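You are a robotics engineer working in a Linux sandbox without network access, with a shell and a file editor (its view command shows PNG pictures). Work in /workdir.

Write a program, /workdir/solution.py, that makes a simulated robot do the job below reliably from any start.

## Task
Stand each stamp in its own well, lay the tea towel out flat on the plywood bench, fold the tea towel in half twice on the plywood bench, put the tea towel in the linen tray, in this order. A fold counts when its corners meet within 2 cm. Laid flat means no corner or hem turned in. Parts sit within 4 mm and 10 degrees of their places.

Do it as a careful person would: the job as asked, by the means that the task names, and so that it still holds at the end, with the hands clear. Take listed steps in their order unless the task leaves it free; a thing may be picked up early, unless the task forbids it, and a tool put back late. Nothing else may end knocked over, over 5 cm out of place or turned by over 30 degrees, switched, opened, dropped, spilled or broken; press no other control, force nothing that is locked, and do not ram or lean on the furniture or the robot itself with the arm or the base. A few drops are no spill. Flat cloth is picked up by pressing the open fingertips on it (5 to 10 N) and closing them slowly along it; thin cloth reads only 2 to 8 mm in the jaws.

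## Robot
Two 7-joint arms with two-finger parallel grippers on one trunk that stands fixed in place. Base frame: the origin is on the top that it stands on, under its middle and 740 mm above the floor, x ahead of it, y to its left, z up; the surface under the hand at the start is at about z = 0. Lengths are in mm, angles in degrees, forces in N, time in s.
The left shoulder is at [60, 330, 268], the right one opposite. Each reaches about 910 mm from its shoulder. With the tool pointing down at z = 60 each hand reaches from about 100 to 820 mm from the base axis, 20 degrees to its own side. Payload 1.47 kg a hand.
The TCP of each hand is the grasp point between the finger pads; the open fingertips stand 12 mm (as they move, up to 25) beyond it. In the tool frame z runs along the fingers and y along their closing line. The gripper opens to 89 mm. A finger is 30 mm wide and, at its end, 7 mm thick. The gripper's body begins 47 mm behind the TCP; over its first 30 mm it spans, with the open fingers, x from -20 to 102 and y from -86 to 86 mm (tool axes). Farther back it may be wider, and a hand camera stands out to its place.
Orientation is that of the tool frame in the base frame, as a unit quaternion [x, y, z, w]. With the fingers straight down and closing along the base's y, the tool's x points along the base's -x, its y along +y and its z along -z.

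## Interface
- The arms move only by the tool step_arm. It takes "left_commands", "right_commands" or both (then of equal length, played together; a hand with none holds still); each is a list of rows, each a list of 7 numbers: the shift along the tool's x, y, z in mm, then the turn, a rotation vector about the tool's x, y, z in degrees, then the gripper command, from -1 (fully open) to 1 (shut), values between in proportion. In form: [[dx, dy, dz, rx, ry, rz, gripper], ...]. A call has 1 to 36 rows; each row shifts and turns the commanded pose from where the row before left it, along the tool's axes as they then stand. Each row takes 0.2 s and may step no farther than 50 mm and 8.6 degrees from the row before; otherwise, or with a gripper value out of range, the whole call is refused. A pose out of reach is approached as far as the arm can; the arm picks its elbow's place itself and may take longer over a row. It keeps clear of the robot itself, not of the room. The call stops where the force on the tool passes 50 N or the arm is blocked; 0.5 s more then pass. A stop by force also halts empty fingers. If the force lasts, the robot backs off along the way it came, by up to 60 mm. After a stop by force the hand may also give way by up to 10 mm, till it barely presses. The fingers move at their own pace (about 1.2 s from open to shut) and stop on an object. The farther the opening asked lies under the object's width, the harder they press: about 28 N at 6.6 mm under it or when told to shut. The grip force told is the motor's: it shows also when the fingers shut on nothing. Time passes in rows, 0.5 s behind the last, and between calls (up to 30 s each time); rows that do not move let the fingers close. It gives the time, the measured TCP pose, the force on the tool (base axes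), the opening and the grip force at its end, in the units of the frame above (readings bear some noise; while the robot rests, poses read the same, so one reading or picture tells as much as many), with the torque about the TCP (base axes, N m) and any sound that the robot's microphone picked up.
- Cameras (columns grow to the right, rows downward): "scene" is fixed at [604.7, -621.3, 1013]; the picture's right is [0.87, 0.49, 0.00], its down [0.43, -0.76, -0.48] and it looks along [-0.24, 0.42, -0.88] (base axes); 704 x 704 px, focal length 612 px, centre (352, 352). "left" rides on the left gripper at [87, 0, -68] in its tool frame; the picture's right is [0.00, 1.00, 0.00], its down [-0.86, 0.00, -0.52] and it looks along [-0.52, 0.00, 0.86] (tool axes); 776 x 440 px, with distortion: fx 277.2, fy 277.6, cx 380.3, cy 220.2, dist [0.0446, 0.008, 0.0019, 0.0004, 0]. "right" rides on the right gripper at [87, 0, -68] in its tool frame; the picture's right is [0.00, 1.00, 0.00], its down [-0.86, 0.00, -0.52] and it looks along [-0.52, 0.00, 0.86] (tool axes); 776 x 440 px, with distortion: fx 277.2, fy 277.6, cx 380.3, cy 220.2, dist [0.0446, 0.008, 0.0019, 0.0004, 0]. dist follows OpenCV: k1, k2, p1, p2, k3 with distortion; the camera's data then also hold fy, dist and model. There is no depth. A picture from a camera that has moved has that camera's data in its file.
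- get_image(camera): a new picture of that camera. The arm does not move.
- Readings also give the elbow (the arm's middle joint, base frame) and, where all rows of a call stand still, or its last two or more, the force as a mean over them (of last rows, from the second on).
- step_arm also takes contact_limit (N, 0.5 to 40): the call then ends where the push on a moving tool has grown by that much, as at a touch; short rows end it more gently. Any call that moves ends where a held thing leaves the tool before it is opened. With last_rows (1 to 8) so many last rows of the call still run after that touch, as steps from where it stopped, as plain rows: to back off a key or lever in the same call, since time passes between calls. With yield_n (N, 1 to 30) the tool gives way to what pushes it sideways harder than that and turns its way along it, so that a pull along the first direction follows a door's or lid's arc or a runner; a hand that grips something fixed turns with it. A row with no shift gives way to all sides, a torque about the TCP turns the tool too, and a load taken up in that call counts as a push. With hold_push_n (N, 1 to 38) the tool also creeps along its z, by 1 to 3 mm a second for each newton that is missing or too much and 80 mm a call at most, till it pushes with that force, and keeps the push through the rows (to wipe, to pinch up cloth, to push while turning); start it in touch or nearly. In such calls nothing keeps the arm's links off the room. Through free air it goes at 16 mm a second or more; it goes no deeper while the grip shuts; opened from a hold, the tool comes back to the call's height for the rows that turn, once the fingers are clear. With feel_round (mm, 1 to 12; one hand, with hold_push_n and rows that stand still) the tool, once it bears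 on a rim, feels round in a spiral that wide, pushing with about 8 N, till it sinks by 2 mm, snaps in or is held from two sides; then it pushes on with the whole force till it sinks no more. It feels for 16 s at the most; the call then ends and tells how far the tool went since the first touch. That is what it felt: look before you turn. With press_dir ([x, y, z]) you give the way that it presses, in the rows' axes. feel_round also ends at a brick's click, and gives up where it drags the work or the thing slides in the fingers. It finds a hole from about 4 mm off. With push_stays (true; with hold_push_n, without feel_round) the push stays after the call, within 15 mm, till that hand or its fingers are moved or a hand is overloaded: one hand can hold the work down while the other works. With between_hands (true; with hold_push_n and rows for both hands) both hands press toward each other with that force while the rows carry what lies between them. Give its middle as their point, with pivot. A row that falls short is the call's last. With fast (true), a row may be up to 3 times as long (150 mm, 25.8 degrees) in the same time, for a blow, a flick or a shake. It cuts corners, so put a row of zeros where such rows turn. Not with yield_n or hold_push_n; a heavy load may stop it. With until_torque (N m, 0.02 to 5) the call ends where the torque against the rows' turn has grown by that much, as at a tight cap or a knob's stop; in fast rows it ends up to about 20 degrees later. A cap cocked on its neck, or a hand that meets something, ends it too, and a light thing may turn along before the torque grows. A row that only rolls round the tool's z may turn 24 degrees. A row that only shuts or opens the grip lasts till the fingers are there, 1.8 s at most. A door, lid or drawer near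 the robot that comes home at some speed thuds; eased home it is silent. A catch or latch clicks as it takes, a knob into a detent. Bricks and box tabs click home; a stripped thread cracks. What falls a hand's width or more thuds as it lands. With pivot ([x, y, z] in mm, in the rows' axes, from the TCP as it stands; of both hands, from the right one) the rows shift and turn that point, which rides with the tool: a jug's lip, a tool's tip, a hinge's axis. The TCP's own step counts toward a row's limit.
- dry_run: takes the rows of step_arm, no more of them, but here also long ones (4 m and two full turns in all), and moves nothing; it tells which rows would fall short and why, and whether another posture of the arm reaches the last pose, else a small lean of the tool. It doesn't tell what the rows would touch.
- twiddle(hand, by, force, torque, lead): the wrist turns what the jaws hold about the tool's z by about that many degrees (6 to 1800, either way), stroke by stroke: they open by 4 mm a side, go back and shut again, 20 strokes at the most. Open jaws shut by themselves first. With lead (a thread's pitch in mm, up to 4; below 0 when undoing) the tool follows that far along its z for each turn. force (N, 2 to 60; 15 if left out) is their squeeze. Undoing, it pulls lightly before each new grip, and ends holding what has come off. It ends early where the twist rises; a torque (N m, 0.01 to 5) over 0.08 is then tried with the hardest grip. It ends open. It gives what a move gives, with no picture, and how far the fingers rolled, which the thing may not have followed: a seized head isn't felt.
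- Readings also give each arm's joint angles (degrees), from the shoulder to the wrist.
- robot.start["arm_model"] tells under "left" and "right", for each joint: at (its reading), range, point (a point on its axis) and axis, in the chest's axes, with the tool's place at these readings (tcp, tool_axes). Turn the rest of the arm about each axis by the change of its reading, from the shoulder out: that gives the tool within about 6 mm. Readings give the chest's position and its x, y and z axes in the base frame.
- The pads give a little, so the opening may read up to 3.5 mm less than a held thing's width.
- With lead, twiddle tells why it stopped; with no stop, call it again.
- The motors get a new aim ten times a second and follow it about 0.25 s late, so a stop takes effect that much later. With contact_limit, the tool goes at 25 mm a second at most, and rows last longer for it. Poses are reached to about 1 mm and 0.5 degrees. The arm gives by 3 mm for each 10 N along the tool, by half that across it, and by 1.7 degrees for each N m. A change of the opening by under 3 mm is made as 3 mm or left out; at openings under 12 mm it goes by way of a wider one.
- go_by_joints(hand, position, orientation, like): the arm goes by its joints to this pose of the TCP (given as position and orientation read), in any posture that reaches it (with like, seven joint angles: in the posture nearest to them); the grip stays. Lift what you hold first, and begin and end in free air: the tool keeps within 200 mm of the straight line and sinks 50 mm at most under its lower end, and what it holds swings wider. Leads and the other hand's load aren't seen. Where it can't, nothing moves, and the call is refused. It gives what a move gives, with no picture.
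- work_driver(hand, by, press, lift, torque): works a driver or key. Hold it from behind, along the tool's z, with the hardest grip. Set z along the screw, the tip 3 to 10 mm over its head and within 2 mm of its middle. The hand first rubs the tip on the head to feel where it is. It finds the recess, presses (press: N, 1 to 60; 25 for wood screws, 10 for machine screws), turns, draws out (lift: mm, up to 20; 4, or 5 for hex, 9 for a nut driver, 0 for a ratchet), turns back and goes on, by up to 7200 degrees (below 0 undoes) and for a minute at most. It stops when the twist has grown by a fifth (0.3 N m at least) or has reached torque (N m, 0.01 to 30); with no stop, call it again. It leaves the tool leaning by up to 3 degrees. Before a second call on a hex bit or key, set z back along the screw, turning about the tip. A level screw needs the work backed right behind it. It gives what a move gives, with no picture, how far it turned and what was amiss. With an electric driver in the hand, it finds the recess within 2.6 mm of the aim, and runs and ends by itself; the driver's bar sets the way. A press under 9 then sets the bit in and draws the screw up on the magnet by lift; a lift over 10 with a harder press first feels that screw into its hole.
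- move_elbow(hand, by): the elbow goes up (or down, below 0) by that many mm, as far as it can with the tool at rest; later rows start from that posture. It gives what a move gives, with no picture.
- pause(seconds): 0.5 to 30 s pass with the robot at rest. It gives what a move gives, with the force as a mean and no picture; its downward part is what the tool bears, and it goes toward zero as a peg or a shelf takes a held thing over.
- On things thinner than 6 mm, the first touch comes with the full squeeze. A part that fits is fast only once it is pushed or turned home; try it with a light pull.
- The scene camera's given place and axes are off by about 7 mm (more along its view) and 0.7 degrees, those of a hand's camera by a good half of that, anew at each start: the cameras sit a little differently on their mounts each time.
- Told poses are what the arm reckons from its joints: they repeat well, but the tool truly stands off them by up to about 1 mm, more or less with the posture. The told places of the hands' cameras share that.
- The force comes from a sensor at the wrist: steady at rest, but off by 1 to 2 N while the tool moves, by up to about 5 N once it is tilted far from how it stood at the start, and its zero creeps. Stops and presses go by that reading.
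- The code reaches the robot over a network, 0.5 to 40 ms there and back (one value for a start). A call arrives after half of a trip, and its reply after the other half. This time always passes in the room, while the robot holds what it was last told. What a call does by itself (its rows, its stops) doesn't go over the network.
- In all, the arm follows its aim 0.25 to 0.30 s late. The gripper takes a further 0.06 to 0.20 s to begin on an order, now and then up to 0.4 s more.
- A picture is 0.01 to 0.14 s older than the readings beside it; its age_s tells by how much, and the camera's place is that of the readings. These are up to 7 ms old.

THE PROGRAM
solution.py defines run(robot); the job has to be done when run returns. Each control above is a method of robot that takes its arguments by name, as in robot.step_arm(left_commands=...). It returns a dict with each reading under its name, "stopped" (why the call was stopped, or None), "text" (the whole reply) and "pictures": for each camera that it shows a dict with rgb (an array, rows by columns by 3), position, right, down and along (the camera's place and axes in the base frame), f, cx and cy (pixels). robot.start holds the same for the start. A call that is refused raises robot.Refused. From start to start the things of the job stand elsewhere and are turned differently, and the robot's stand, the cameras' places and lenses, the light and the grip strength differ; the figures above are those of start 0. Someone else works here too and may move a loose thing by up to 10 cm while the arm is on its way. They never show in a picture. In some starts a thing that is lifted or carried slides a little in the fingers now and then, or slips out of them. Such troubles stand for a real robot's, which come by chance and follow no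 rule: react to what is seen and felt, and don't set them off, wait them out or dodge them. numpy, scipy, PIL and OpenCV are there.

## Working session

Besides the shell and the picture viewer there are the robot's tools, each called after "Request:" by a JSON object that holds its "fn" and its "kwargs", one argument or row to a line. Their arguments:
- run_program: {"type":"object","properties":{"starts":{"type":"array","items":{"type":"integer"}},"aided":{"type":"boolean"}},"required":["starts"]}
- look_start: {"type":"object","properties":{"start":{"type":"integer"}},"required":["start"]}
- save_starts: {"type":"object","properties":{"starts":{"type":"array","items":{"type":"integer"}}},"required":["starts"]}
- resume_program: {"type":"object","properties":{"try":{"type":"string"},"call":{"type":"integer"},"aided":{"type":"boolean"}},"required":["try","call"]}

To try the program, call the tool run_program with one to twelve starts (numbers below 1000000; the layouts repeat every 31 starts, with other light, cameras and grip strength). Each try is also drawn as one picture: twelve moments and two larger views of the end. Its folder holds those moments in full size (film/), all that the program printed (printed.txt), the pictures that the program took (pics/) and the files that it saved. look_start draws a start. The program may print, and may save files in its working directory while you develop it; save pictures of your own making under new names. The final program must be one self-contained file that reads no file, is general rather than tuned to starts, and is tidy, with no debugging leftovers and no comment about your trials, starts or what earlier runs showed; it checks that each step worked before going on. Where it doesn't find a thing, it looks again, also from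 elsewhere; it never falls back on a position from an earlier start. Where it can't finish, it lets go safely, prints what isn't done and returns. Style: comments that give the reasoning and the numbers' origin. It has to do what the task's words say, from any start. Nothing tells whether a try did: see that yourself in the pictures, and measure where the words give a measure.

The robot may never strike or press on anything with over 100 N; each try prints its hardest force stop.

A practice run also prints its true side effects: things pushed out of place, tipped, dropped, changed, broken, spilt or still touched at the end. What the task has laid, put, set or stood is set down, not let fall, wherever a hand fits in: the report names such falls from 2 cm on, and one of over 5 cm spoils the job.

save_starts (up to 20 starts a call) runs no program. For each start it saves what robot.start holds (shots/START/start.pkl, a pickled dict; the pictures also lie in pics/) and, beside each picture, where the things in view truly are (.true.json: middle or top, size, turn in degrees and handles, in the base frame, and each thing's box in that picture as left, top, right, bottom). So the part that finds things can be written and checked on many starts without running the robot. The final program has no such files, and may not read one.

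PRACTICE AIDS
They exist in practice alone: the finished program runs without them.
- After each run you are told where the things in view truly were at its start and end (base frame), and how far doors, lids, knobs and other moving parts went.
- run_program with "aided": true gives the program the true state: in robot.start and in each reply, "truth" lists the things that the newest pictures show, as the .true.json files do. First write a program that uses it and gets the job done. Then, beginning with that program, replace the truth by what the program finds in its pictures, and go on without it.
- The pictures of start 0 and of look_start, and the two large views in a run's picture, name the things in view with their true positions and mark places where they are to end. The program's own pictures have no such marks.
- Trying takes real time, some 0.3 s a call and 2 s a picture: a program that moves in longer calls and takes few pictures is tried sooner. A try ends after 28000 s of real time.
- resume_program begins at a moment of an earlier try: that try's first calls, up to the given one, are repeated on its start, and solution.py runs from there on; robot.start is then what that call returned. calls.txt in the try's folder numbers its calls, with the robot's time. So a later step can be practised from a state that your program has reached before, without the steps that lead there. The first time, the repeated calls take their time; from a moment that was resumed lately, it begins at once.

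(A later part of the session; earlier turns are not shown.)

View /workdir/v/a.jpg

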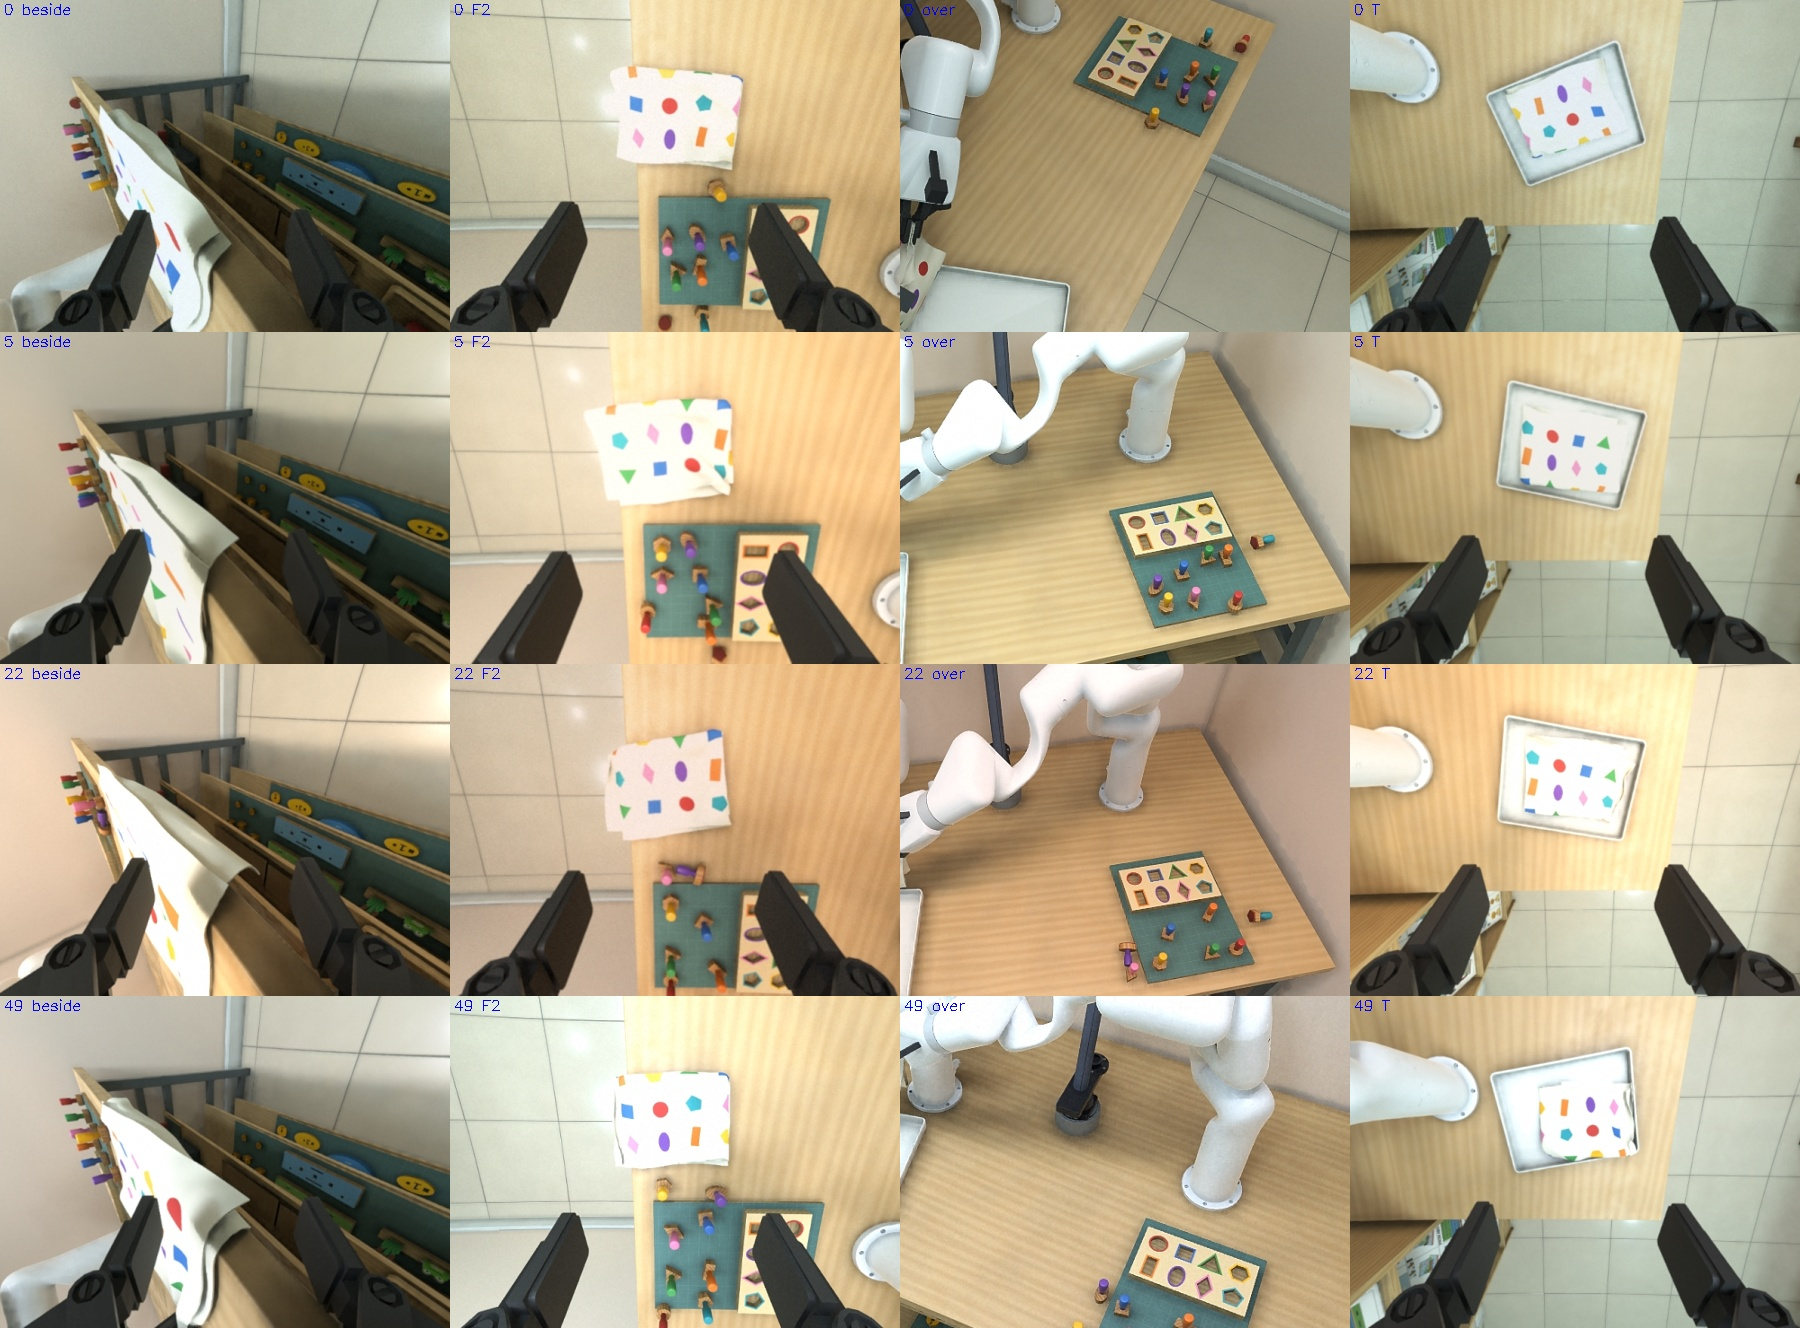

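```bash
cd /workdir && wc -l src/*.py x2/*.py && cat src/00_head.py src/05_debug.py src/10_geom.py src/20_view.py
```

```text
     3 src/00_head.py
    36 src/05_debug.py
   101 src/10_geom.py
   166 src/20_view.py
   140 src/30_holder.py
   240 src/40_stamp.py
   182 src/50_arms.py
   389 src/60_stamps.py
   254 src/70_towel.py
   388 src/80_fold.py
    21 src/90_main.py
    61 x2/base.py
   120 x2/cloth.py
    10 x2/e1.py
   180 x2/e10.py
   130 x2/e11.py
    25 x2/e2.py
    65 x2/e3.py
    93 x2/e4.py
   105 x2/e5.py
   137 x2/e6.py
   130 x2/e7.py
   133 x2/e8.py
   174 x2/e9.py
     3 x2/ident.py
    29 x2/r1.py
  3315 total
import cv2
import numpy as np
from scipy.spatial.transform import Rotation
import pickle, time  #DBG
np.set_printoptions(precision=1, suppress=True, linewidth=200)  #DBG
LOG, NOTES, TRUTH = [], [], {}  #DBG
def note(*a): NOTES.append(" ".join(map(str, a)))  #DBG
def say(*a): note(*a); print(*a)  #DBG
def remember(**k): LOG[-1].update(k)  #DBG
def picture(arms, c): arms.robot.get_image(camera=c)  #DBG
def trace(arms, hands): note("     t", arms.now["time"], "#%d" % arms.robot.calls, *["%s%s w%s F%s E%s" % (h[0], np.round(arms.pose(h)[:6], 1).tolist(), arms.width(h), arms.force(h).tolist(), np.int32(arms.now[h + "_elbow"]).tolist()) for h in hands], arms.now["stopped"] or "")  #DBG
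def compare(s):  #DBG
    t = TRUTH.get(NAMES[s.k] + " stamp")  #DBG
    if t: note("  truth", NAMES[s.k], s.point([-5.25 * (s.k == 2), 0, 26]) - t["centre"], t["tilt"], round(s.tilt), round(nearest(bearing(s.axes[:, 0]) - t["yaw"] - [0, 0, 30, 30, 90, 90, 90, -18][s.k], 0, SYMMETRY[s.k]), 1))  #DBG
class Spy:  #DBG
    def __init__(self, r): self.r, self.start, self.Refused, self.calls, self.last = r, r.start, r.Refused, 0, r.start  #DBG
    def __getattr__(self, name):  #DBG
        def call(**k):  #DBG
            self.calls += 1  #DBG
            out = getattr(self.r, name)(**k)  #DBG
            if name == "get_image":  #DBG
                T = {t["name"]: t for t in out.get("truth") or []}  #DBG
                TRUTH.update(T)  #DBG
                pic = dict(out["pictures"][k["camera"]])  #DBG
                pic["rgb"] = cv2.imencode(".png", np.ascontiguousarray(pic["rgb"]), [cv2.IMWRITE_PNG_COMPRESSION, 1])[1]  #DBG
                LOG.append(dict(cam=k["camera"], pic=pic, truth=T, call=self.calls, now={a: b for a, b in self.last.items() if a not in ("pictures", "truth", "arm_model")}))  #DBG
                note("     pic", len(LOG) - 1, k["camera"])  #DBG
            elif name != "dry_run": self.last = out  #DBG
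            return out  #DBG
        return call  #DBG
    def save(self):  #DBG
        pickle.dump(LOG, open("log.pkl", "wb")); open("notes.txt", "w").write("\n".join(NOTES) + "\n")  #DBG
X = dict(bite=[0, 17, 20, 0, 28], scoop=[0, 4.5, 7, 0, 12], sweep=18, carry="spine", flips=0)  #DBG
def tw(tag, **k):  #DBG
    t = TRUTH.get("tea towel"); remember(tag=tag, **k); note("  TRUTH", tag, t and (t["lies_open"], t["top_z"], np.int32(t["own_corners"]).tolist()))  #DBG
def snap(arms, tag, cam): picture(arms, cam); tw(tag)  #DBG
def gaps():  #DBG
    t = TRUTH.get("tea towel")  #DBG
    if t: c = np.array(t["own_corners"]); return [int(np.linalg.norm(c[i] - c[j])) for i, j in ((0, 1), (2, 3), (0, 3), (1, 2), (0, 2), (1, 3))]  #DBG


# ---------------------------------------------------------------- geometry

def unit(v):
    v = np.asarray(v, float)
    return v / np.maximum(np.linalg.norm(v, axis=-1, keepdims=True), 1e-9)


def heading(deg):
    return np.array([np.cos(np.radians(deg)), np.sin(np.radians(deg))])


def bearing(v):
    return float(np.degrees(np.arctan2(v[1], v[0])))


def nearest(angle, to, period=360.0):
    """The angle, shifted by whole periods, that lies nearest to another."""
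    return to + (angle - to + period / 2) % period - period / 2


def turned(points, deg):
    c, s = heading(deg)
    return np.asarray(points, float) @ np.array([[c, s], [-s, c]])


def at_height(points, z):
    points = np.asarray(points, float)
    return np.concatenate([points, np.broadcast_to(z, points.shape[:-1])[..., None]], -1)


def spin(vector):
    """Rotation matrix of a rotation vector in degrees."""
    return cv2.Rodrigues(np.radians(np.asarray(vector, float)))[0]


def ring(count, rx, ry, first=0.0):
    a = np.radians(first + np.arange(count) * 360.0 / count)
    return np.stack([rx * np.cos(a), ry * np.sin(a)], -1)


def rectangle(length, width):
    return np.array([[1, 1], [-1, 1], [-1, -1], [1, -1]]) * [length / 2, width / 2]


def grown(polygon, by):
    """A convex, counter-clockwise polygon with every side moved outward."""
    side = unit(np.roll(polygon, -1, 0) - polygon)
    after = np.stack([side[:, 1], -side[:, 0]], -1)
    before = np.roll(after, 1, 0)
    return polygon + by * (after + before) / (1 + (after * before).sum(1, keepdims=True))


def along_edges(starts, ends, step):
    """Points about a step apart on straight edges: points, directions, edge numbers."""
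    counts = np.maximum(1, np.round(np.linalg.norm(ends - starts, axis=1) / step)).astype(int)
    edge = np.repeat(np.arange(len(counts)), counts)
    share = (np.arange(len(edge)) - (np.cumsum(counts) - counts)[edge] + 0.5) / counts[edge]
    span = (ends - starts)[edge]
    return starts[edge] + share[:, None] * span, unit(span), edge


def outline(polygon, step):
    return along_edges(polygon, np.roll(polygon, -1, 0), step)[:2]


def box_distance(points, box):
    """Distance from points to a box (middle, yaw, size) seen from above; below 0 inside it."""
    middle, yaw, size = box
    over = np.abs(turned(np.asarray(points)[..., :2] - middle, -yaw)) - np.asarray(size) / 2
    return np.linalg.norm(np.maximum(over, 0), axis=-1) + np.minimum(over.max(-1), 0)


def within(points, polygon, margin=0.0):
    """Which points lie in a convex, counter-clockwise polygon that has grown by `margin`."""
    side = unit(np.roll(polygon, -1, 0) - polygon)
    offset = points[..., None, :] - polygon
    return (offset[..., 0] * side[:, 1] - offset[..., 1] * side[:, 0]).max(-1) < margin


def hull_of(points):
    """Numbers of the points that form their convex hull, counter-clockwise."""
    return cv2.convexHull(np.float32(points), returnPoints=False).ravel()


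def crossing(origins, directions):
    """The point nearest to several rays."""
    flat = [np.eye(3) - np.outer(d, d) for d in directions]
    return np.linalg.lstsq(np.concatenate(flat), np.concatenate([f @ o for f, o in zip(flat, origins)]),
                           rcond=None)[0]


def solve(residuals, start, rounds=3):
    """Gauss-Newton on a few parameters that are all of the order of mm and degrees."""
    x = np.array(start, float)
    for _ in range(rounds):
        r = residuals(x)
        jacobian = np.stack([(residuals(x + 0.01 * e) - r) / 0.01 for e in np.eye(len(x))], 1)
        x -= np.linalg.solve(jacobian.T @ jacobian + 1e-4 * np.eye(len(x)), jacobian.T @ r)
    return x


# ---------------------------------------------------------------- pictures

# The handles, the wells' rims and the towel's print share eight colours, in this order.
RED, BLUE, GREEN, YELLOW, ORANGE, PURPLE, PINK, TEAL = range(8)
PAINTS = [(225, 85, 75), (75, 115, 195), (90, 165, 85), (240, 200, 60),
          (245, 165, 85), (165, 115, 205), (245, 165, 200), (95, 195, 195)]
# Where each lies in hue (degrees) and saturation, from deep shade to glare. Wood borders on
# orange and yellow, and the board on teal, so these three begin at a higher saturation.
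GAMUTS = [[(-2, .33), (12, .40), (15, 1), (-12, 1), (-12, .58), (-1, .54)],
          [(201, .25), (238, .2), (238, 1), (201, 1)],
          [(78, .28), (140, .22), (147, .4), (147, 1), (78, 1)],
          [(33, .72), (45, .52), (56, .38), (68, .36), (68, 1), (32, 1)],
          [(16, .5), (25, .56), (32, .68), (32, 1), (16, 1)],
          [(246, .15), (292, .14), (316, .38), (300, 1), (246, 1)],
          [(294, .07), (338, .08), (358, .36), (358, .54), (334, .6), (302, .2)],
          [(152, .36), (197, .37), (197, 1), (152, 1)]]


def gamut_table(corners):
    """A gamut with soft borders, to be looked up by saturation (per cent) and hue."""
    table = np.zeros((101, 3 * 360), np.float32)
    cv2.fillPoly(table, [np.int32(np.multiply(corners, [1, 100]) + [360, 0])], 1.0)
    return cv2.GaussianBlur(table, (0, 0), 1.8).reshape(101, 3, 360).sum(1)


GAMUT_TABLES = [gamut_table(corners) for corners in GAMUTS]


def sample(image, pixels):
    """Bilinear look-up at an array of (column, row); zero outside the picture."""
    flat = np.asarray(pixels, np.float32).reshape(-1, 2)
    count = len(flat)
    rows = np.zeros((count // 1024 + 1, 1024, 2), np.float32)  # remap takes no long rows
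    rows.reshape(-1, 2)[:count] = flat
    values = cv2.remap(image, rows, None, cv2.INTER_LINEAR)
    values = values.reshape(-1, *image.shape[2:])[:count]
    return values.reshape(*np.shape(pixels)[:-1], *image.shape[2:])


def ramp(value, low, high):
    return np.clip((value - low) / (high - low), 0, 1)


class View:
    """A picture and its camera. `mount` corrects the told place of the camera:
    a shift (mm) and a turn (degrees), both in the camera's own axes."""

    def __init__(self, picture, mount=np.zeros(6)):
        self.rgb = cv2.GaussianBlur(np.asarray(picture["rgb"], np.float32), (0, 0), 0.8)
        u, _, vt = np.linalg.svd(np.array([picture[k] for k in ("right", "down", "along")], float))
        self.told = np.array(picture["position"], float), u @ vt
        self.focal = np.array([picture["f"], picture.get("fy", picture["f"])], float)
        self.centre = np.array([picture["cx"], picture["cy"]], float)
        self.dist = np.array(picture.get("dist", np.zeros(5)), float)
        self.hsv = cv2.cvtColor(self.rgb / 255, cv2.COLOR_RGB2HSV)
        self.maps = {}
        self.covers = []  # outlines (pixels) of things that are known to stand in the way
        self.remount(mount)

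    def remount(self, mount):
        position, axes = self.told
        self.position = position + mount[:3] @ axes
        self.axes = spin(mount[3:]).T @ axes

    def project(self, points):
        q = (np.asarray(points, float) - self.position) @ self.axes.T
        x, y = (q[..., i] / np.maximum(q[..., 2], 1.0) for i in (0, 1))
        k1, k2, p1, p2, k3 = self.dist
        r = np.minimum(x * x + y * y, 9.0)
        radial = 1 + r * (k1 + r * (k2 + r * k3))
        return np.stack([x * radial + 2 * p1 * x * y + p2 * (r + 2 * x * x),
                         y * radial + 2 * p2 * x * y + p1 * (r + 2 * y * y)], -1) * self.focal + self.centre

    def rays(self, pixels):
        """Directions in the base frame in which these pixels look."""
        lens = np.array([[self.focal[0], 0, self.centre[0]], [0, self.focal[1], self.centre[1]], [0, 0, 1]])
        flat = cv2.undistortPoints(np.reshape(pixels, (-1, 1, 2)).astype(float), lens, self.dist)
        return unit(at_height(flat.reshape(np.shape(pixels)), 1.0) @ self.axes)

    def scale(self, point):
        """Pixels per mm at a point."""
        return self.focal[0] / max((point - self.position) @ self.axes[2], 20.0)

    def sees(self, points, margin=3):
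        pixels = self.project(points)
        return ((pixels >= margin) & (pixels < np.array(self.rgb.shape[1::-1]) - margin)).all(-1)

    def cover(self, points):
        pixels = self.project(points)
        self.covers.append(pixels[hull_of(pixels)])

    def shows(self, points, margin=3):
        """Which points are in the picture with nothing known in front of them."""
        shown, pixels = self.sees(points, margin), self.project(points)
        for polygon in self.covers:
            shown = shown & ~within(pixels, polygon, margin)
        return shown

    def colour(self, k):
        """How surely each pixel has colour k, from 0 to 1."""
        if k not in self.maps:
            hue, saturation, value = cv2.split(self.hsv)
            inside = GAMUT_TABLES[k][np.int32(saturation * 100 + 0.5), np.int32(hue + 0.5) % 360]
            self.maps[k] = np.float32(inside * ramp(value, 0.18, 0.28))  # black has no hue to trust
        return self.maps[k]

    def across(self, points, directions):
        """Pixels of points on edges, and the edges' normals in the picture."""
        pixels = self.project(points)
        along = unit(self.project(points + 0.5 * directions) - pixels)
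        return pixels, np.stack([along[..., 1], -along[..., 0]], -1)

    def contrast(self, pixels, normals):
        """Change of colour over two pixels across an edge, relative to the brightness there."""
        a, b = sample(self.rgb, pixels + normals), sample(self.rgb, pixels - normals)
        return np.linalg.norm(a - b, axis=-1) / (np.linalg.norm(a + b, axis=-1) / 2 + 60)

    def snap(self, points, directions, reach, width=0.0):
        """The picture's edges within `reach` pixels of a model's: pixels, normals, weights.
        With a `width` (mm, on level ground) it finds the middle of painted lines instead."""
        pixels, normals = self.across(points, directions)
        steps = np.linspace(-reach, reach, 2 * int(2 * reach) + 1)
        line = pixels[:, None] + steps[:, None] * normals[:, None]
        strength = self.contrast(line, normals[:, None])
        if width:
            border = self.project(points + width / 2 * np.cross(directions, [0, 0, 1])) - pixels
            border = ((border * normals).sum(-1, keepdims=True) * normals)[:, None]
            strength = np.sqrt(self.contrast(line + border, normals[:, None])
                               * self.contrast(line - border, normals[:, None]))
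        peak = np.zeros_like(strength, bool)
        peak[:, 1:-1] = (strength[:, 1:-1] >= strength[:, :-2]) & (strength[:, 1:-1] > strength[:, 2:])
        best = (np.sqrt(strength) * peak * np.exp(-(steps / reach) ** 2)).argmax(1)
        each, inner = np.arange(len(best)), np.clip(best, 1, len(steps) - 2)
        before, top, after = (strength[each, inner + i] for i in (-1, 0, 1))
        fine = np.clip(0.5 * (after - before) / np.maximum(2 * top - before - after, 1e-6), -1, 1)
        offset = steps[inner] + fine * (steps[1] - steps[0])
        weight = peak[each, best] * ramp(top, 0.02, 0.12) * self.shows(points)
        weight = weight / (1 + (2 * offset / reach) ** 2)
        return pixels + offset[:, None] * normals, normals, np.sqrt(weight)

    def misfit(self, points, found):
        pixels, normals, weights = found
        return ((self.project(points) - pixels) * normals).sum(-1) * weights


class Grid:
    """A map of the bench from above, with cells of `step` mm; rows run along x."""

    def __init__(self, low, high, step):
        self.low, self.step = np.array(low, float), step
        self.xy = np.stack(np.meshgrid(np.arange(low[0], high[0], step),
                                       np.arange(low[1], high[1], step), indexing="ij"), -1)

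    def pixels(self, view, z):
        return view.project(at_height(self.xy, z)).astype(np.float32)

    def draw(self, view, image, z):
        return sample(image, self.pixels(view, z))

    def read(self, image, points):
        return sample(image, ((np.asarray(points)[..., :2] - self.low) / self.step)[..., ::-1])

    def peak(self, image):
        return self.xy[np.unravel_index(image.argmax(), image.shape)]
```

```bash
cd /workdir && cat src/50_arms.py src/90_main.py
```

```text
# ---------------------------------------------------------------- the arms

LEFT, RIGHT = "left", "right"
SHOULDER = {LEFT: np.array([60.0, 330.0]), RIGHT: np.array([60.0, -330.0])}
SHOULDER_HEIGHT = 268.0
WRIST, WRIST_OFFSET = 247.0, 76.0  # the wrist's bend lies that far behind the TCP and beside the tool's axis
DOWN = np.diag([-1.0, 1.0, -1.0])  # the tool's axes with the fingers straight down, at yaw 0
WIDE = 89.0                        # the gripper's full opening
TIP = 24.5                         # from the TCP to the ends of nearly shut fingers
CAMERA = np.array([87.0, 0.0, -68.0])  # the hand camera in the tool's axes


class Trouble(Exception):
    """A step didn't go as planned. The caller looks again and tries anew."""


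def pose(point, yaw, opening, pitch=0.0, roll=0.0):
    """A hand's pose as seven numbers that can be interpolated. The camera looks along the yaw's
    heading from behind the fingers; a pitch above 0 leans the hand over with the camera on top."""
    return np.array([*point, yaw, pitch, roll, opening], float)


def tool_axes(p):
    return Rotation.from_euler("ZYX", p[3:6], degrees=True).as_matrix() @ DOWN


def pose_of(position, axes, about_yaw, opening):
    yaw, pitch, roll = Rotation.from_matrix(axes @ DOWN).as_euler("ZYX", degrees=True)
    return pose(position, nearest(yaw, about_yaw), opening, pitch, roll)


def changed(p, z=None, opening=None, up=0.0, back=0.0):
    """A pose at another height or opening, raised, or drawn back along the fingers."""
    p = p.copy()
    p[:3] += np.array([0, 0, up]) - back * tool_axes(p)[:, 2]
    p[2] = p[2] if z is None else z
    p[6] = p[6] if opening is None else opening
    return p


def easy_yaw(hand, point):
    """The yaw at which the wrist is in the middle of its 175 degrees to either side."""
    return bearing(np.asarray(point)[:2] - SHOULDER[hand]) - 180


def tip_pose(hand, tip, yaw, opening, lean=(0.0, 0.0), level=False):
    """The pose with the fingertips at a point. The hand's top leans by `lean` (degrees toward x and y), and
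    by as much more as the arm needs: upper arm and forearm make 649 mm, the elbow folds no tighter than
    to 245 mm, and with a high wrist nearer than 300 mm it would stick out behind, at the wall.
    With `level` the hand only leans so that both fingertips stay equally high."""
    away = tip[:2] - SHOULDER[hand]
    toward = heading(yaw) if level else unit(away) if np.linalg.norm(away) > 450 else heading(0)
    for more in sorted(range(-40, 41), key=abs):
        axes = spin(np.cross([0, 0, 1], [*lean + more * toward, 0])) @ tool_axes(pose([0, 0, 0], yaw, 0))
        wrist = tip - (TIP + WRIST) * axes[:, 2] - [*SHOULDER[hand], SHOULDER_HEIGHT]
        along = wrist @ axes[:, 2]
        stretch = np.hypot(np.sqrt(wrist @ wrist - along ** 2) - WRIST_OFFSET, along)
        if np.hypot(*wrist[:2]) > 245 + 55 * ramp(wrist[2], 0, 180) and stretch < 635:
            break
    return pose_of(tip - TIP * axes[:, 2] + [0, 0, 15 * abs(axes[2, 0])], axes, yaw, opening)


class Arms:
    """Both arms, moved by poses. step_arm counts from the pose last commanded, and its readings
    scatter by 0.3 mm, so that pose is kept here and only drawn a little toward each reading."""

    def __init__(self, robot):
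        self.robot, self.now = robot, robot.start
        self.mount = {hand: np.zeros(6) for hand in SHOULDER}
        self.poses = {hand: self.reading(hand, self.width(hand)) for hand in SHOULDER}

    def width(self, hand):
        return self.now[hand + "_gripper_width"]

    def force(self, hand):
        return np.array(self.now[hand + "_force"], float)

    def pose(self, hand):
        return self.poses[hand].copy()

    def tip(self, hand):
        return changed(self.pose(hand), back=-TIP)[:3]

    def reading(self, hand, opening):
        """The measured pose, with the yaw counted on through full turns as the wrist has it."""
        position = self.now[hand + "_position"]
        wrist = self.now[hand + "_joint angles"][6] * (1 if hand == LEFT else -1)
        axes = Rotation.from_quat(self.now[hand + "_orientation"]).as_matrix()
        return pose_of(position, axes, easy_yaw(hand, position) + wrist, opening)

    def step(self, paths, **options):
        """One call of step_arm. Returns None on arrival, or else why it ended early."""
        self.now = self.robot.step_arm(
            **{hand + "_commands": self.rows(hand, path) for hand, path in paths.items()}, **options)
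        ended, pressing = self.now["stopped"], "hold_push_n" in options
        for hand, path in paths.items():
            off = self.reading(hand, path[-1][6]) - path[-1]
            off[3] = off[3] if abs(off[3]) < 270 else nearest(off[3], 0)
            if not (ended or pressing) and (np.linalg.norm(off[:3]) > 8 or np.abs(off[3:6]).max() > 5):
                ended = "the %s arm fell short" % hand
            self.poses[hand] = path[-1] + off * (1.0 if ended or pressing else 0.25)
        trace(self, paths)  #DBG
        return ended

    def rows(self, hand, poses):
        here = self.pose(hand)
        position, axes, rows = here[:3], tool_axes(here), []
        for p in poses:
            shift = (p[:3] - position) @ axes
            turn = Rotation.from_matrix(axes.T @ tool_axes(p)).as_rotvec(degrees=True)
            shift *= 49.5 / max(49.5, np.linalg.norm(shift))
            turn *= 8.55 / max(8.55, np.linalg.norm(turn))
            rows.append(np.round([*shift, *turn, np.clip(1 - 2 * p[6] / WIDE, -1, 1)], 4).tolist())
            position, axes = position + axes @ shift, axes @ spin(turn)
        return rows

    def move(self, paths, step=45.0, **options):
        """Take one hand or both through lists of poses, at up to `step` mm a row.
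        Returns None on arrival, or else why the move ended early."""
        count = len(next(iter(paths.values())))
        points = np.array([[self.pose(hand), *path] for hand, path in paths.items()])
        poses = []
        for i in range(count):
            change = points[:, i + 1] - points[:, i]
            rows = int(np.ceil(max(1, np.linalg.norm(change[:, :3], axis=1).max() / step,
                                   np.abs(change[:, 3:6]).sum(1).max() / 8.4)))
            poses += [points[:, i] + change * (row + 1) / rows for row in range(rows)]
        for first in range(0, len(poses), 35):
            part = np.array(poses[first:first + 35])
            if not options:
                part = np.concatenate([part, part[-1:]])  # a row of rest lets the late arm catch up
            ended = self.step({hand: part[:, i] for i, hand in enumerate(paths)}, **options)
            if ended and not self.now["stopped"]:  # an arm that only lagged gets there with a second call
                note("     short", self.now["text"][:200].replace("\n", " "))  #DBG
                here = np.array([self.pose(hand) for hand in paths])
                part = part[np.abs(part - here)[..., :6].sum((1, 2)).argmin():]
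                ended = self.step({hand: part[:, i] for i, hand in enumerate(paths)}, **options)
            if ended:
                return ended
        return None

    def raise_elbow(self, hand):
        """As the wrist turns, the elbow drifts sideways, toward the walls. At its highest it is back in line."""
        here = self.pose(hand)
        reach = (here[:3] - WRIST * tool_axes(here)[:, 2])[:2] - SHOULDER[hand]
        aside = turned(self.now[hand + "_elbow"][:2] - SHOULDER[hand], -bearing(reach))[1]
        if abs(aside) > 50:
            before = self.now[hand + "_elbow"]  #DBG
            self.now = self.robot.move_elbow(hand=hand, by=150)
            note("     elbow", hand, int(aside), before, self.now[hand + "_elbow"], self.reading(hand, here[6]) - here, self.now["time"])  #DBG

    def go(self, paths, step=45.0):
        """A move through free air, which has to arrive."""
        for hand, path in paths.items():
            if np.abs(np.array(path) - self.pose(hand))[:, :4].max() > 90:
                self.raise_elbow(hand)
        stopped = self.move(paths, step)
        if stopped:
            raise Trouble(stopped)

    def grip(self, openings, **options):
        """Move only the fingers; such a row lasts till they are there."""
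        self.step({hand: [changed(self.pose(hand), opening=opening)] for hand, opening in openings.items()},
                  **options)

    def travel(self, hand, aim, height):
        """Up to a height that clears everything, across, and down to a pose."""
        here = self.pose(hand)
        self.go({hand: [changed(here, z=max(here[2], height)), changed(aim, z=max(aim[2], height)), aim]})

    def look(self, hand):
        """A picture of the hand's camera, in which the places of its own fingers are known."""
        view = View(self.robot.get_image(camera=hand)["pictures"][hand], self.mount[hand])
        here, half = self.pose(hand), self.width(hand) / 2
        tip = 12 + (TIP - 11.5) * np.sqrt(max(1 - (2 * half / WIDE) ** 2, 0))  # they swing on an arc
        for side in (-1, 1):
            finger = [[x, side * y, z] for x in (-15, 15) for y, z in
                      ((half, tip), (half + 9, tip), (half, -30), (half + 30, -30))]
            view.cover(here[:3] + finger @ tool_axes(here).T)
        return view


def job(robot):
    arms = Arms(robot)
    arms.go({hand: [PARKED[hand]] for hand in PARKED})
    stamps = StampJob(arms)
    X.update(VAR.get(ident(robot), {}))
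    if X.get("stamps"):
        stamps.run()
    else:
        stamps.find_holder()
    towel = TowelJob(arms, [stamps.board, stamps.holder.box])
    if not X.get("stamps"): towel.board_side = min(towel.board_side, min((t.get('centre') or t['top'])[1] for n, t in TRUTH.items() if n.endswith(' stamp')) - 45)
    towel.run()


def run(robot):
    robot = Spy(robot)  #DBG
    try: return job(robot)  #DBG
    finally: robot.save()  #DBG
    job(robot)
```

```bash
cd /workdir && cat src/70_towel.py
```

```text
# ---------------------------------------------------------------- seeing the towel

# The towel's own axes: u along its long hems, v along its short ones, from its middle. Both faces
# bear 7 by 5 shapes, and their colour steps on by one in a row and by three in a column.
TOWEL = np.array([422.0, 302.0])
CELLS = np.array([(column, row) for column in range(7) for row in range(5)])
SPOTS = (CELLS - [3, 2]) * [56.5, 56.7]
INKS = (CELLS @ [1, 3]) % 8
INK_HUES = [(352, 15), (200, 240), (72, 149), (38, 72), (15, 38), (240, 298), (298, 352), (149, 200)]
INK_AREAS = np.array([450.0, 450, 300, 400, 450, 440, 280, 390])
BENCH_MAP = Grid([30, -520], [760, 420], 1.5)


def disc(diameter):
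    """A round kernel of that many mm on the bench's map."""
    return cv2.getStructuringElement(cv2.MORPH_ELLIPSE, (int(diameter / BENCH_MAP.step) | 1,) * 2)


def find_shapes(image):
    """The print's shapes on the bench's map: rows of x, y, colour and the share of the shape that shows."""
    hue, saturation, value = cv2.split(cv2.cvtColor(image / 255, cv2.COLOR_RGB2HSV))
    saturation *= value > 0.2
    hue -= 6 * ramp(value, 0.96, 1.0) * (hue > 25) * (hue < 72)  # glare turns orange toward yellow
    ground = cv2.morphologyEx(saturation, cv2.MORPH_OPEN, disc(34))
    ink = saturation - ground
    # Half of a shape's strength marks its true border, however blurred the picture is.
    inked = (ink > 0.5 * cv2.dilate(ink, np.ones((7, 7)))) & (ink > 0.1) & (ground < 0.33)
    found = []
    for k, (low, high) in enumerate(INK_HUES):
        mask = cv2.morphologyEx(np.uint8(inked & ((hue - low) % 360 < (high - low) % 360)),
                                cv2.MORPH_OPEN, np.ones((3, 3)))
        count, labels, boxes, middles = cv2.connectedComponentsWithStats(mask)
        for i in range(1, count):
            column, row, width, height, area = boxes[i]
            share = area * BENCH_MAP.step ** 2 / INK_AREAS[k]
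            patch = np.s_[row:row + height, column:column + width]
            strength = saturation[patch][labels[patch] == i].max()
            if 0.2 < share < 1.9 and max(width, height) < 36 and strength > (0.48 if k in (YELLOW, ORANGE) else 0.22):
                found.append((*BENCH_MAP.low + BENCH_MAP.step * middles[i, ::-1], k, share))
    return np.array(found).reshape(-1, 4)


def readings_of(shapes):
    """All pairs of a shape's number and a cell that has its colour."""
    return np.nonzero(shapes[:, 2, None] == INKS)


def label_shapes(shapes):
    """Which shape lies in each cell of the print (-1: none), however the towel is crumpled.
    Cloth doesn't stretch, which rules readings out, and where it lies smooth, neighbours keep
    their spacing, which speaks for one. A beam search takes the shapes one by one."""
    shape, cell = readings_of(shapes)
    places, shares = shapes[shape, :2], np.minimum(shapes[shape, 3] + 0.2, 1)
    apart = np.linalg.norm(places[:, None] - places, axis=-1)
    along = np.linalg.norm(SPOTS[cell][:, None] - SPOTS[cell], axis=-1)
    smooth = np.exp(-((apart - along) / 9) ** 2)
    gain = np.outer(shares, shares) * ((along < 60) * (0.3 + 0.7 * smooth) + (along // 20 == 3) * 0.5 * smooth)
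    gain -= np.maximum(apart - 1.06 * along - 10, 0) / 8
    gain[along == 0] = -99
    gaps = np.linalg.norm(shapes[:, None, :2] - shapes[:, :2], axis=-1)
    order = [int(((gaps < 90) @ np.minimum(shapes[:, 3], 1)).argmax())]
    while len(order) < len(shapes):
        gap = gaps[order].min(0) / np.minimum(shapes[:, 3], 0.8)
        gap[order] = np.inf
        order.append(int(gap.argmin()))
    scores, chosen = np.zeros(1), np.zeros((1, len(shape)))
    for i in order:
        options = np.flatnonzero(shape == i)
        scores = np.column_stack([scores[:, None] + chosen @ gain[:, options] - 0.15, scores])
        beam, option = np.unravel_index(np.argsort(-scores, axis=None)[:1500], scores.shape)
        scores, chosen = scores[beam, option], chosen[beam]
        taken = option < len(options)
        chosen[taken, options[option[taken]]] = 1
    labels = np.full(len(CELLS), -1)
    labels[cell[chosen[0] > 0]] = shape[chosen[0] > 0]
    return labels


class Sheet:
    """Where a smooth part of the towel lies; `face` is -1 where its other side is up."""

    def __init__(self, middle, yaw, face):
        self.middle, self.yaw, self.face = np.array(middle, float), yaw, face

    def point(self, own):
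        return self.middle + turned(np.multiply(own, [1, self.face]), self.yaw)

    def own(self, points):
        return turned(points - self.middle, -self.yaw) * [1, self.face]


def sheet_through(own, places, face, weights=None):
    """The sheet that best brings points in the towel's own axes to these places."""
    weights = np.ones(len(own)) if weights is None else weights
    a, b = np.multiply(own, [1, face]) @ [1, 1j], np.asarray(places) @ [1, 1j]
    a0, b0 = np.average(a, weights=weights), np.average(b, weights=weights)
    yaw = np.degrees(np.angle((weights * (b - b0) * np.conj(a - a0)).sum()))
    return Sheet([b0.real, b0.imag] - turned([a0.real, a0.imag], yaw), yaw, face)


def misses(sheet, shapes):
    """For each cell, the distance from where it should lie to the nearest shape of its colour,
    and that shape's number."""
    gaps = np.linalg.norm(sheet.point(SPOTS)[:, None] - shapes[:, :2], axis=-1)
    gaps[INKS[:, None] != shapes[:, 2]] = 999
    return gaps.min(1), gaps.argmin(1)


def find_sheet(shapes, cells, faces=(1, -1)):
    """The sheet on which most of these cells (a mask) show; None if fewer than four do."""
    shape, cell = readings_of(shapes)
    whole = cells[cell] & (shapes[shape, 3] > 0.6)
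    places, own = shapes[shape[whole], :2], SPOTS[cell[whole]]
    apart, along = (np.linalg.norm(p[:, None] - p, axis=-1) for p in (places, own))
    pairs = np.argwhere(np.triu((np.abs(apart - along) < 7) & (along > 50) & (along < 90)))
    sheets = [sheet_through(own[pair], places[pair], face) for pair in pairs for face in faces]
    sheet = max(sheets, key=lambda s: ramp(misses(s, shapes)[0][cells], 18, 4).sum(), default=None)
    for reach in (18, 12, 12):
        if sheet is None:
            break
        gaps, numbers = misses(sheet, shapes)
        near = cells & (gaps < reach) & (shapes[numbers, 3] > 0.6)
        sheet = sheet_through(SPOTS[near], shapes[numbers[near], :2], sheet.face) if near.sum() > 3 else None
    return sheet


class Sighting:
    """What one picture shows of the towel, outside some boxes that hold other things."""

    def __init__(self, view, boxes, z=2.0):
        self.image = BENCH_MAP.draw(view, view.rgb, z)
        self.hidden = ~view.shows(at_height(BENCH_MAP.xy, z))
        shapes = find_shapes(self.image)
        self.shapes = shapes[np.min([box_distance(shapes[:, :2], box) for box in boxes], 0) > 5]
        labels = label_shapes(self.shapes) if len(self.shapes) else np.full(len(CELLS), -1)
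        self.known = labels >= 0
        if self.known.sum() < 4:
            raise Trouble("the tea towel isn't in sight")
        self.places = self.shapes[labels, :2]
        self.shares = self.shapes[labels, 3] * self.known
        # The colour cast varies, so tints are measured from the cloth's own in this very picture.
        tint = self.image / (self.image.sum(-1, keepdims=True) + 1)
        tint -= np.median(BENCH_MAP.read(tint, self.places[self.known, None] + ring(8, 24, 24)), (0, 1))
        self.tinge, self.warmth = np.linalg.norm(tint, axis=-1), tint @ [1, 0, -1]

    def trace(self, front, boxes):
        """The towel's outline: the pale patch round the print, short of the bench's front edge."""
        light = self.image.max(-1)
        other = self.hidden | (BENCH_MAP.xy[..., 0] > front - 4) | (light < 0.45 * np.median(light[~self.hidden]))
        for box in boxes:
            other |= box_distance(BENCH_MAP.xy, box) < 2
        cells = (self.places[self.known] - BENCH_MAP.low) / BENCH_MAP.step
        blank = np.ones(light.shape, np.uint8)
        blank[tuple(np.int32(cells).T)] = 0
        away = cv2.distanceTransform(blank, cv2.DIST_L2, 5) * BENCH_MAP.step  # from the nearest shape
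        # Sheen makes the wood pale in places, so each part of the hem is held against the wood next to it.
        bare = np.float32((away > 70) & ~other)
        wood, weight = (cv2.GaussianBlur(np.float32(part), (0, 0), 16) for part in (self.tinge * bare, bare))
        woodiness = self.tinge / np.maximum((wood + 0.002 * np.median(self.tinge[bare > 0])) / (weight + 0.002), 0.012)
        other |= (woodiness > 0.65) | (away > 100)
        sure = cv2.morphologyEx(np.uint8((woodiness < 0.25) & (away < 70) & ~other), cv2.MORPH_OPEN, disc(7))
        # Between the sure parts, the sharpest edge decides.
        pale = np.uint8(cv2.watershed(np.uint8(self.image), np.int32(sure + 2 * other)) == 1)
        border = max(cv2.findContours(pale, cv2.RETR_EXTERNAL, cv2.CHAIN_APPROX_SIMPLE)[0],
                     key=lambda line: sum(cv2.pointPolygonTest(line, cell[::-1].copy(), False) > 0 for cell in cells))
        cloth = cv2.drawContours(np.zeros(pale.shape, np.float32), [border], 0, 1.0, cv2.FILLED)
        self.cloth = (cloth + cv2.dilate(cloth, np.ones((3, 3)))) / 2  # the watershed's line is half cloth
        points = BENCH_MAP.low + BENCH_MAP.step * border[:, 0, ::-1]
        middle, _, yaw = cv2.minAreaRect(np.float32(points))
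        yaw = nearest(yaw, 0, 90)
        self.box = np.array(middle), yaw, np.ptp(turned(points, -yaw), axis=0)
        self.whole = not (self.hidden & (cv2.dilate(cloth, disc(12)) > 0)).any()
        return self

    def front_edge(self, beyond):
        """The x at which the wood's warm tint drops most, all along the bench."""
        warmth = self.warmth[:, ~self.hidden[BENCH_MAP.xy[:, 0, 0] > beyond].any(0)]
        drop = np.percentile(cv2.blur(warmth[:-6] - warmth[6:], (1, 5)), 60, axis=1)
        ahead = BENCH_MAP.xy[3:-3, 0, 0]
        return float(ahead[(drop * (ahead > beyond)).argmax()])

    def reach(self, point, direction, half=10.0):
        """How far the cloth goes on from a point, on a strip to both sides of a ray."""
        steps = np.arange(-24.5, 70)
        strip = point + steps[:, None, None] * direction + np.linspace(-half, half, 7)[:, None] * turned(direction, 90)
        return float(np.percentile(BENCH_MAP.read(self.cloth, strip).sum(0), 65)) - 25

    def corner(self, guess, u, v):
        """The outline's corner near a guess; u and v point outward along its two hems."""
        inner = guess - 20 * (u + v)
        for way in (u, v, u, v):
            inner = inner + way * (self.reach(inner, way) - 20)
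        return inner + 20 * (u + v)

    def box_corner(self, ahead, left):
        """A corner of the outline, by the signs of its side."""
        middle, yaw, size = self.box
        return self.corner(middle + turned(size / 2 * [ahead, left], yaw),
                           ahead * heading(yaw), left * heading(yaw + 90))

    def patch(self, column, row):
        """The sheet through the shapes round a cell, if they lie smooth; else None."""
        cells = (np.abs(CELLS - [column, row]).max(1) <= 1) & (self.shares > 0.6)
        if cells.sum() < 3 or np.ptp(CELLS[cells], axis=0).min() == 0:
            return None
        own, places = SPOTS[cells], self.places[cells]
        error, sheet = min(((np.linalg.norm(sheet.point(own) - places, axis=1).max(), sheet) for sheet in
                            (sheet_through(own, places, face) for face in (1, -1))), key=lambda pair: pair[0])
        return sheet if error < 9 else None

    def lack(self, column, row):
        """By how much the margin outside a shape at the border falls short of its full width."""
        sheet, cell = self.patch(column, row), 5 * column + row
        if sheet is None or self.shares[cell] < 0.6:
            return np.inf
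        margin = (TOWEL / 2 - np.abs(SPOTS[cell])) * np.sign(SPOTS[cell]) * [column in (0, 6), row in (0, 4)]
        ways = [way for way in (margin, margin * [1, 0], margin * [0, 1]) if way.any()]
        return max(np.linalg.norm(way) - self.reach(self.places[cell], unit(sheet.point(way) - sheet.middle),
                                                    2.0 if way.all() else 10.0) for way in ways)

    def flatness(self):
        """The worst fault of a towel that should lie flat, in mm: of a margin, or of the print's spacing."""
        if self.shares.min() < 0.6:
            return np.inf
        places = self.places.reshape(7, 5, 2)
        steps = np.concatenate([np.linalg.norm(np.diff(places, axis=axis), axis=-1).ravel() for axis in (0, 1)])
        return max(SPOTS[1, 1] - SPOTS[0, 1] - steps.min(),
                   *[self.lack(*cell) for cell in CELLS if cell[0] in (0, 6) or cell[1] in (0, 4)])


TRAY_SIZE, TRAY_RIM, TRAY_FLOOR = (285.0, 215.0), 25.0, 4.0


def spot_tray(view, around, span):
    """The tray's box within `span` mm of a place, and how clearly it shows: white within its rim,
    wood outside."""
    grid = Grid(np.subtract(around, span + 198), np.add(around, span + 199), 3.0)
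    hue, saturation, value = cv2.split(cv2.cvtColor(grid.draw(view, view.rgb, TRAY_RIM) / 255, cv2.COLOR_RGB2HSV))
    wood = np.median(saturation[(hue > 15) & (hue < 60) & (saturation > 0.2)])
    white = np.float32((1 - 2 * ramp(saturation / wood, 0.45, 0.75)) * (value > 0.3))
    cells = np.stack(np.mgrid[-66:67, -66:67], -1) * grid.step

    def likeness(yaw):
        outside = box_distance(cells, ([0, 0], yaw, TRAY_SIZE))
        pattern = np.float32(np.clip(-outside / 3, -1, 1) * np.where(np.abs(outside) < 15, 1, 0.1 * (outside < 0)))
        score = cv2.matchTemplate(white, pattern, cv2.TM_CCORR) / np.abs(pattern).sum()
        row, column = np.unravel_index(score.argmax(), score.shape)
        return float(score.max()), tuple(grid.xy[row + 66, column + 66]), yaw

    best = max(likeness(yaw) for yaw in range(-90, 90, 5))
    score, middle, yaw = max(likeness(best[2] + turn) for turn in range(-3, 4))
    return (np.array(middle), yaw, TRAY_SIZE), score
```

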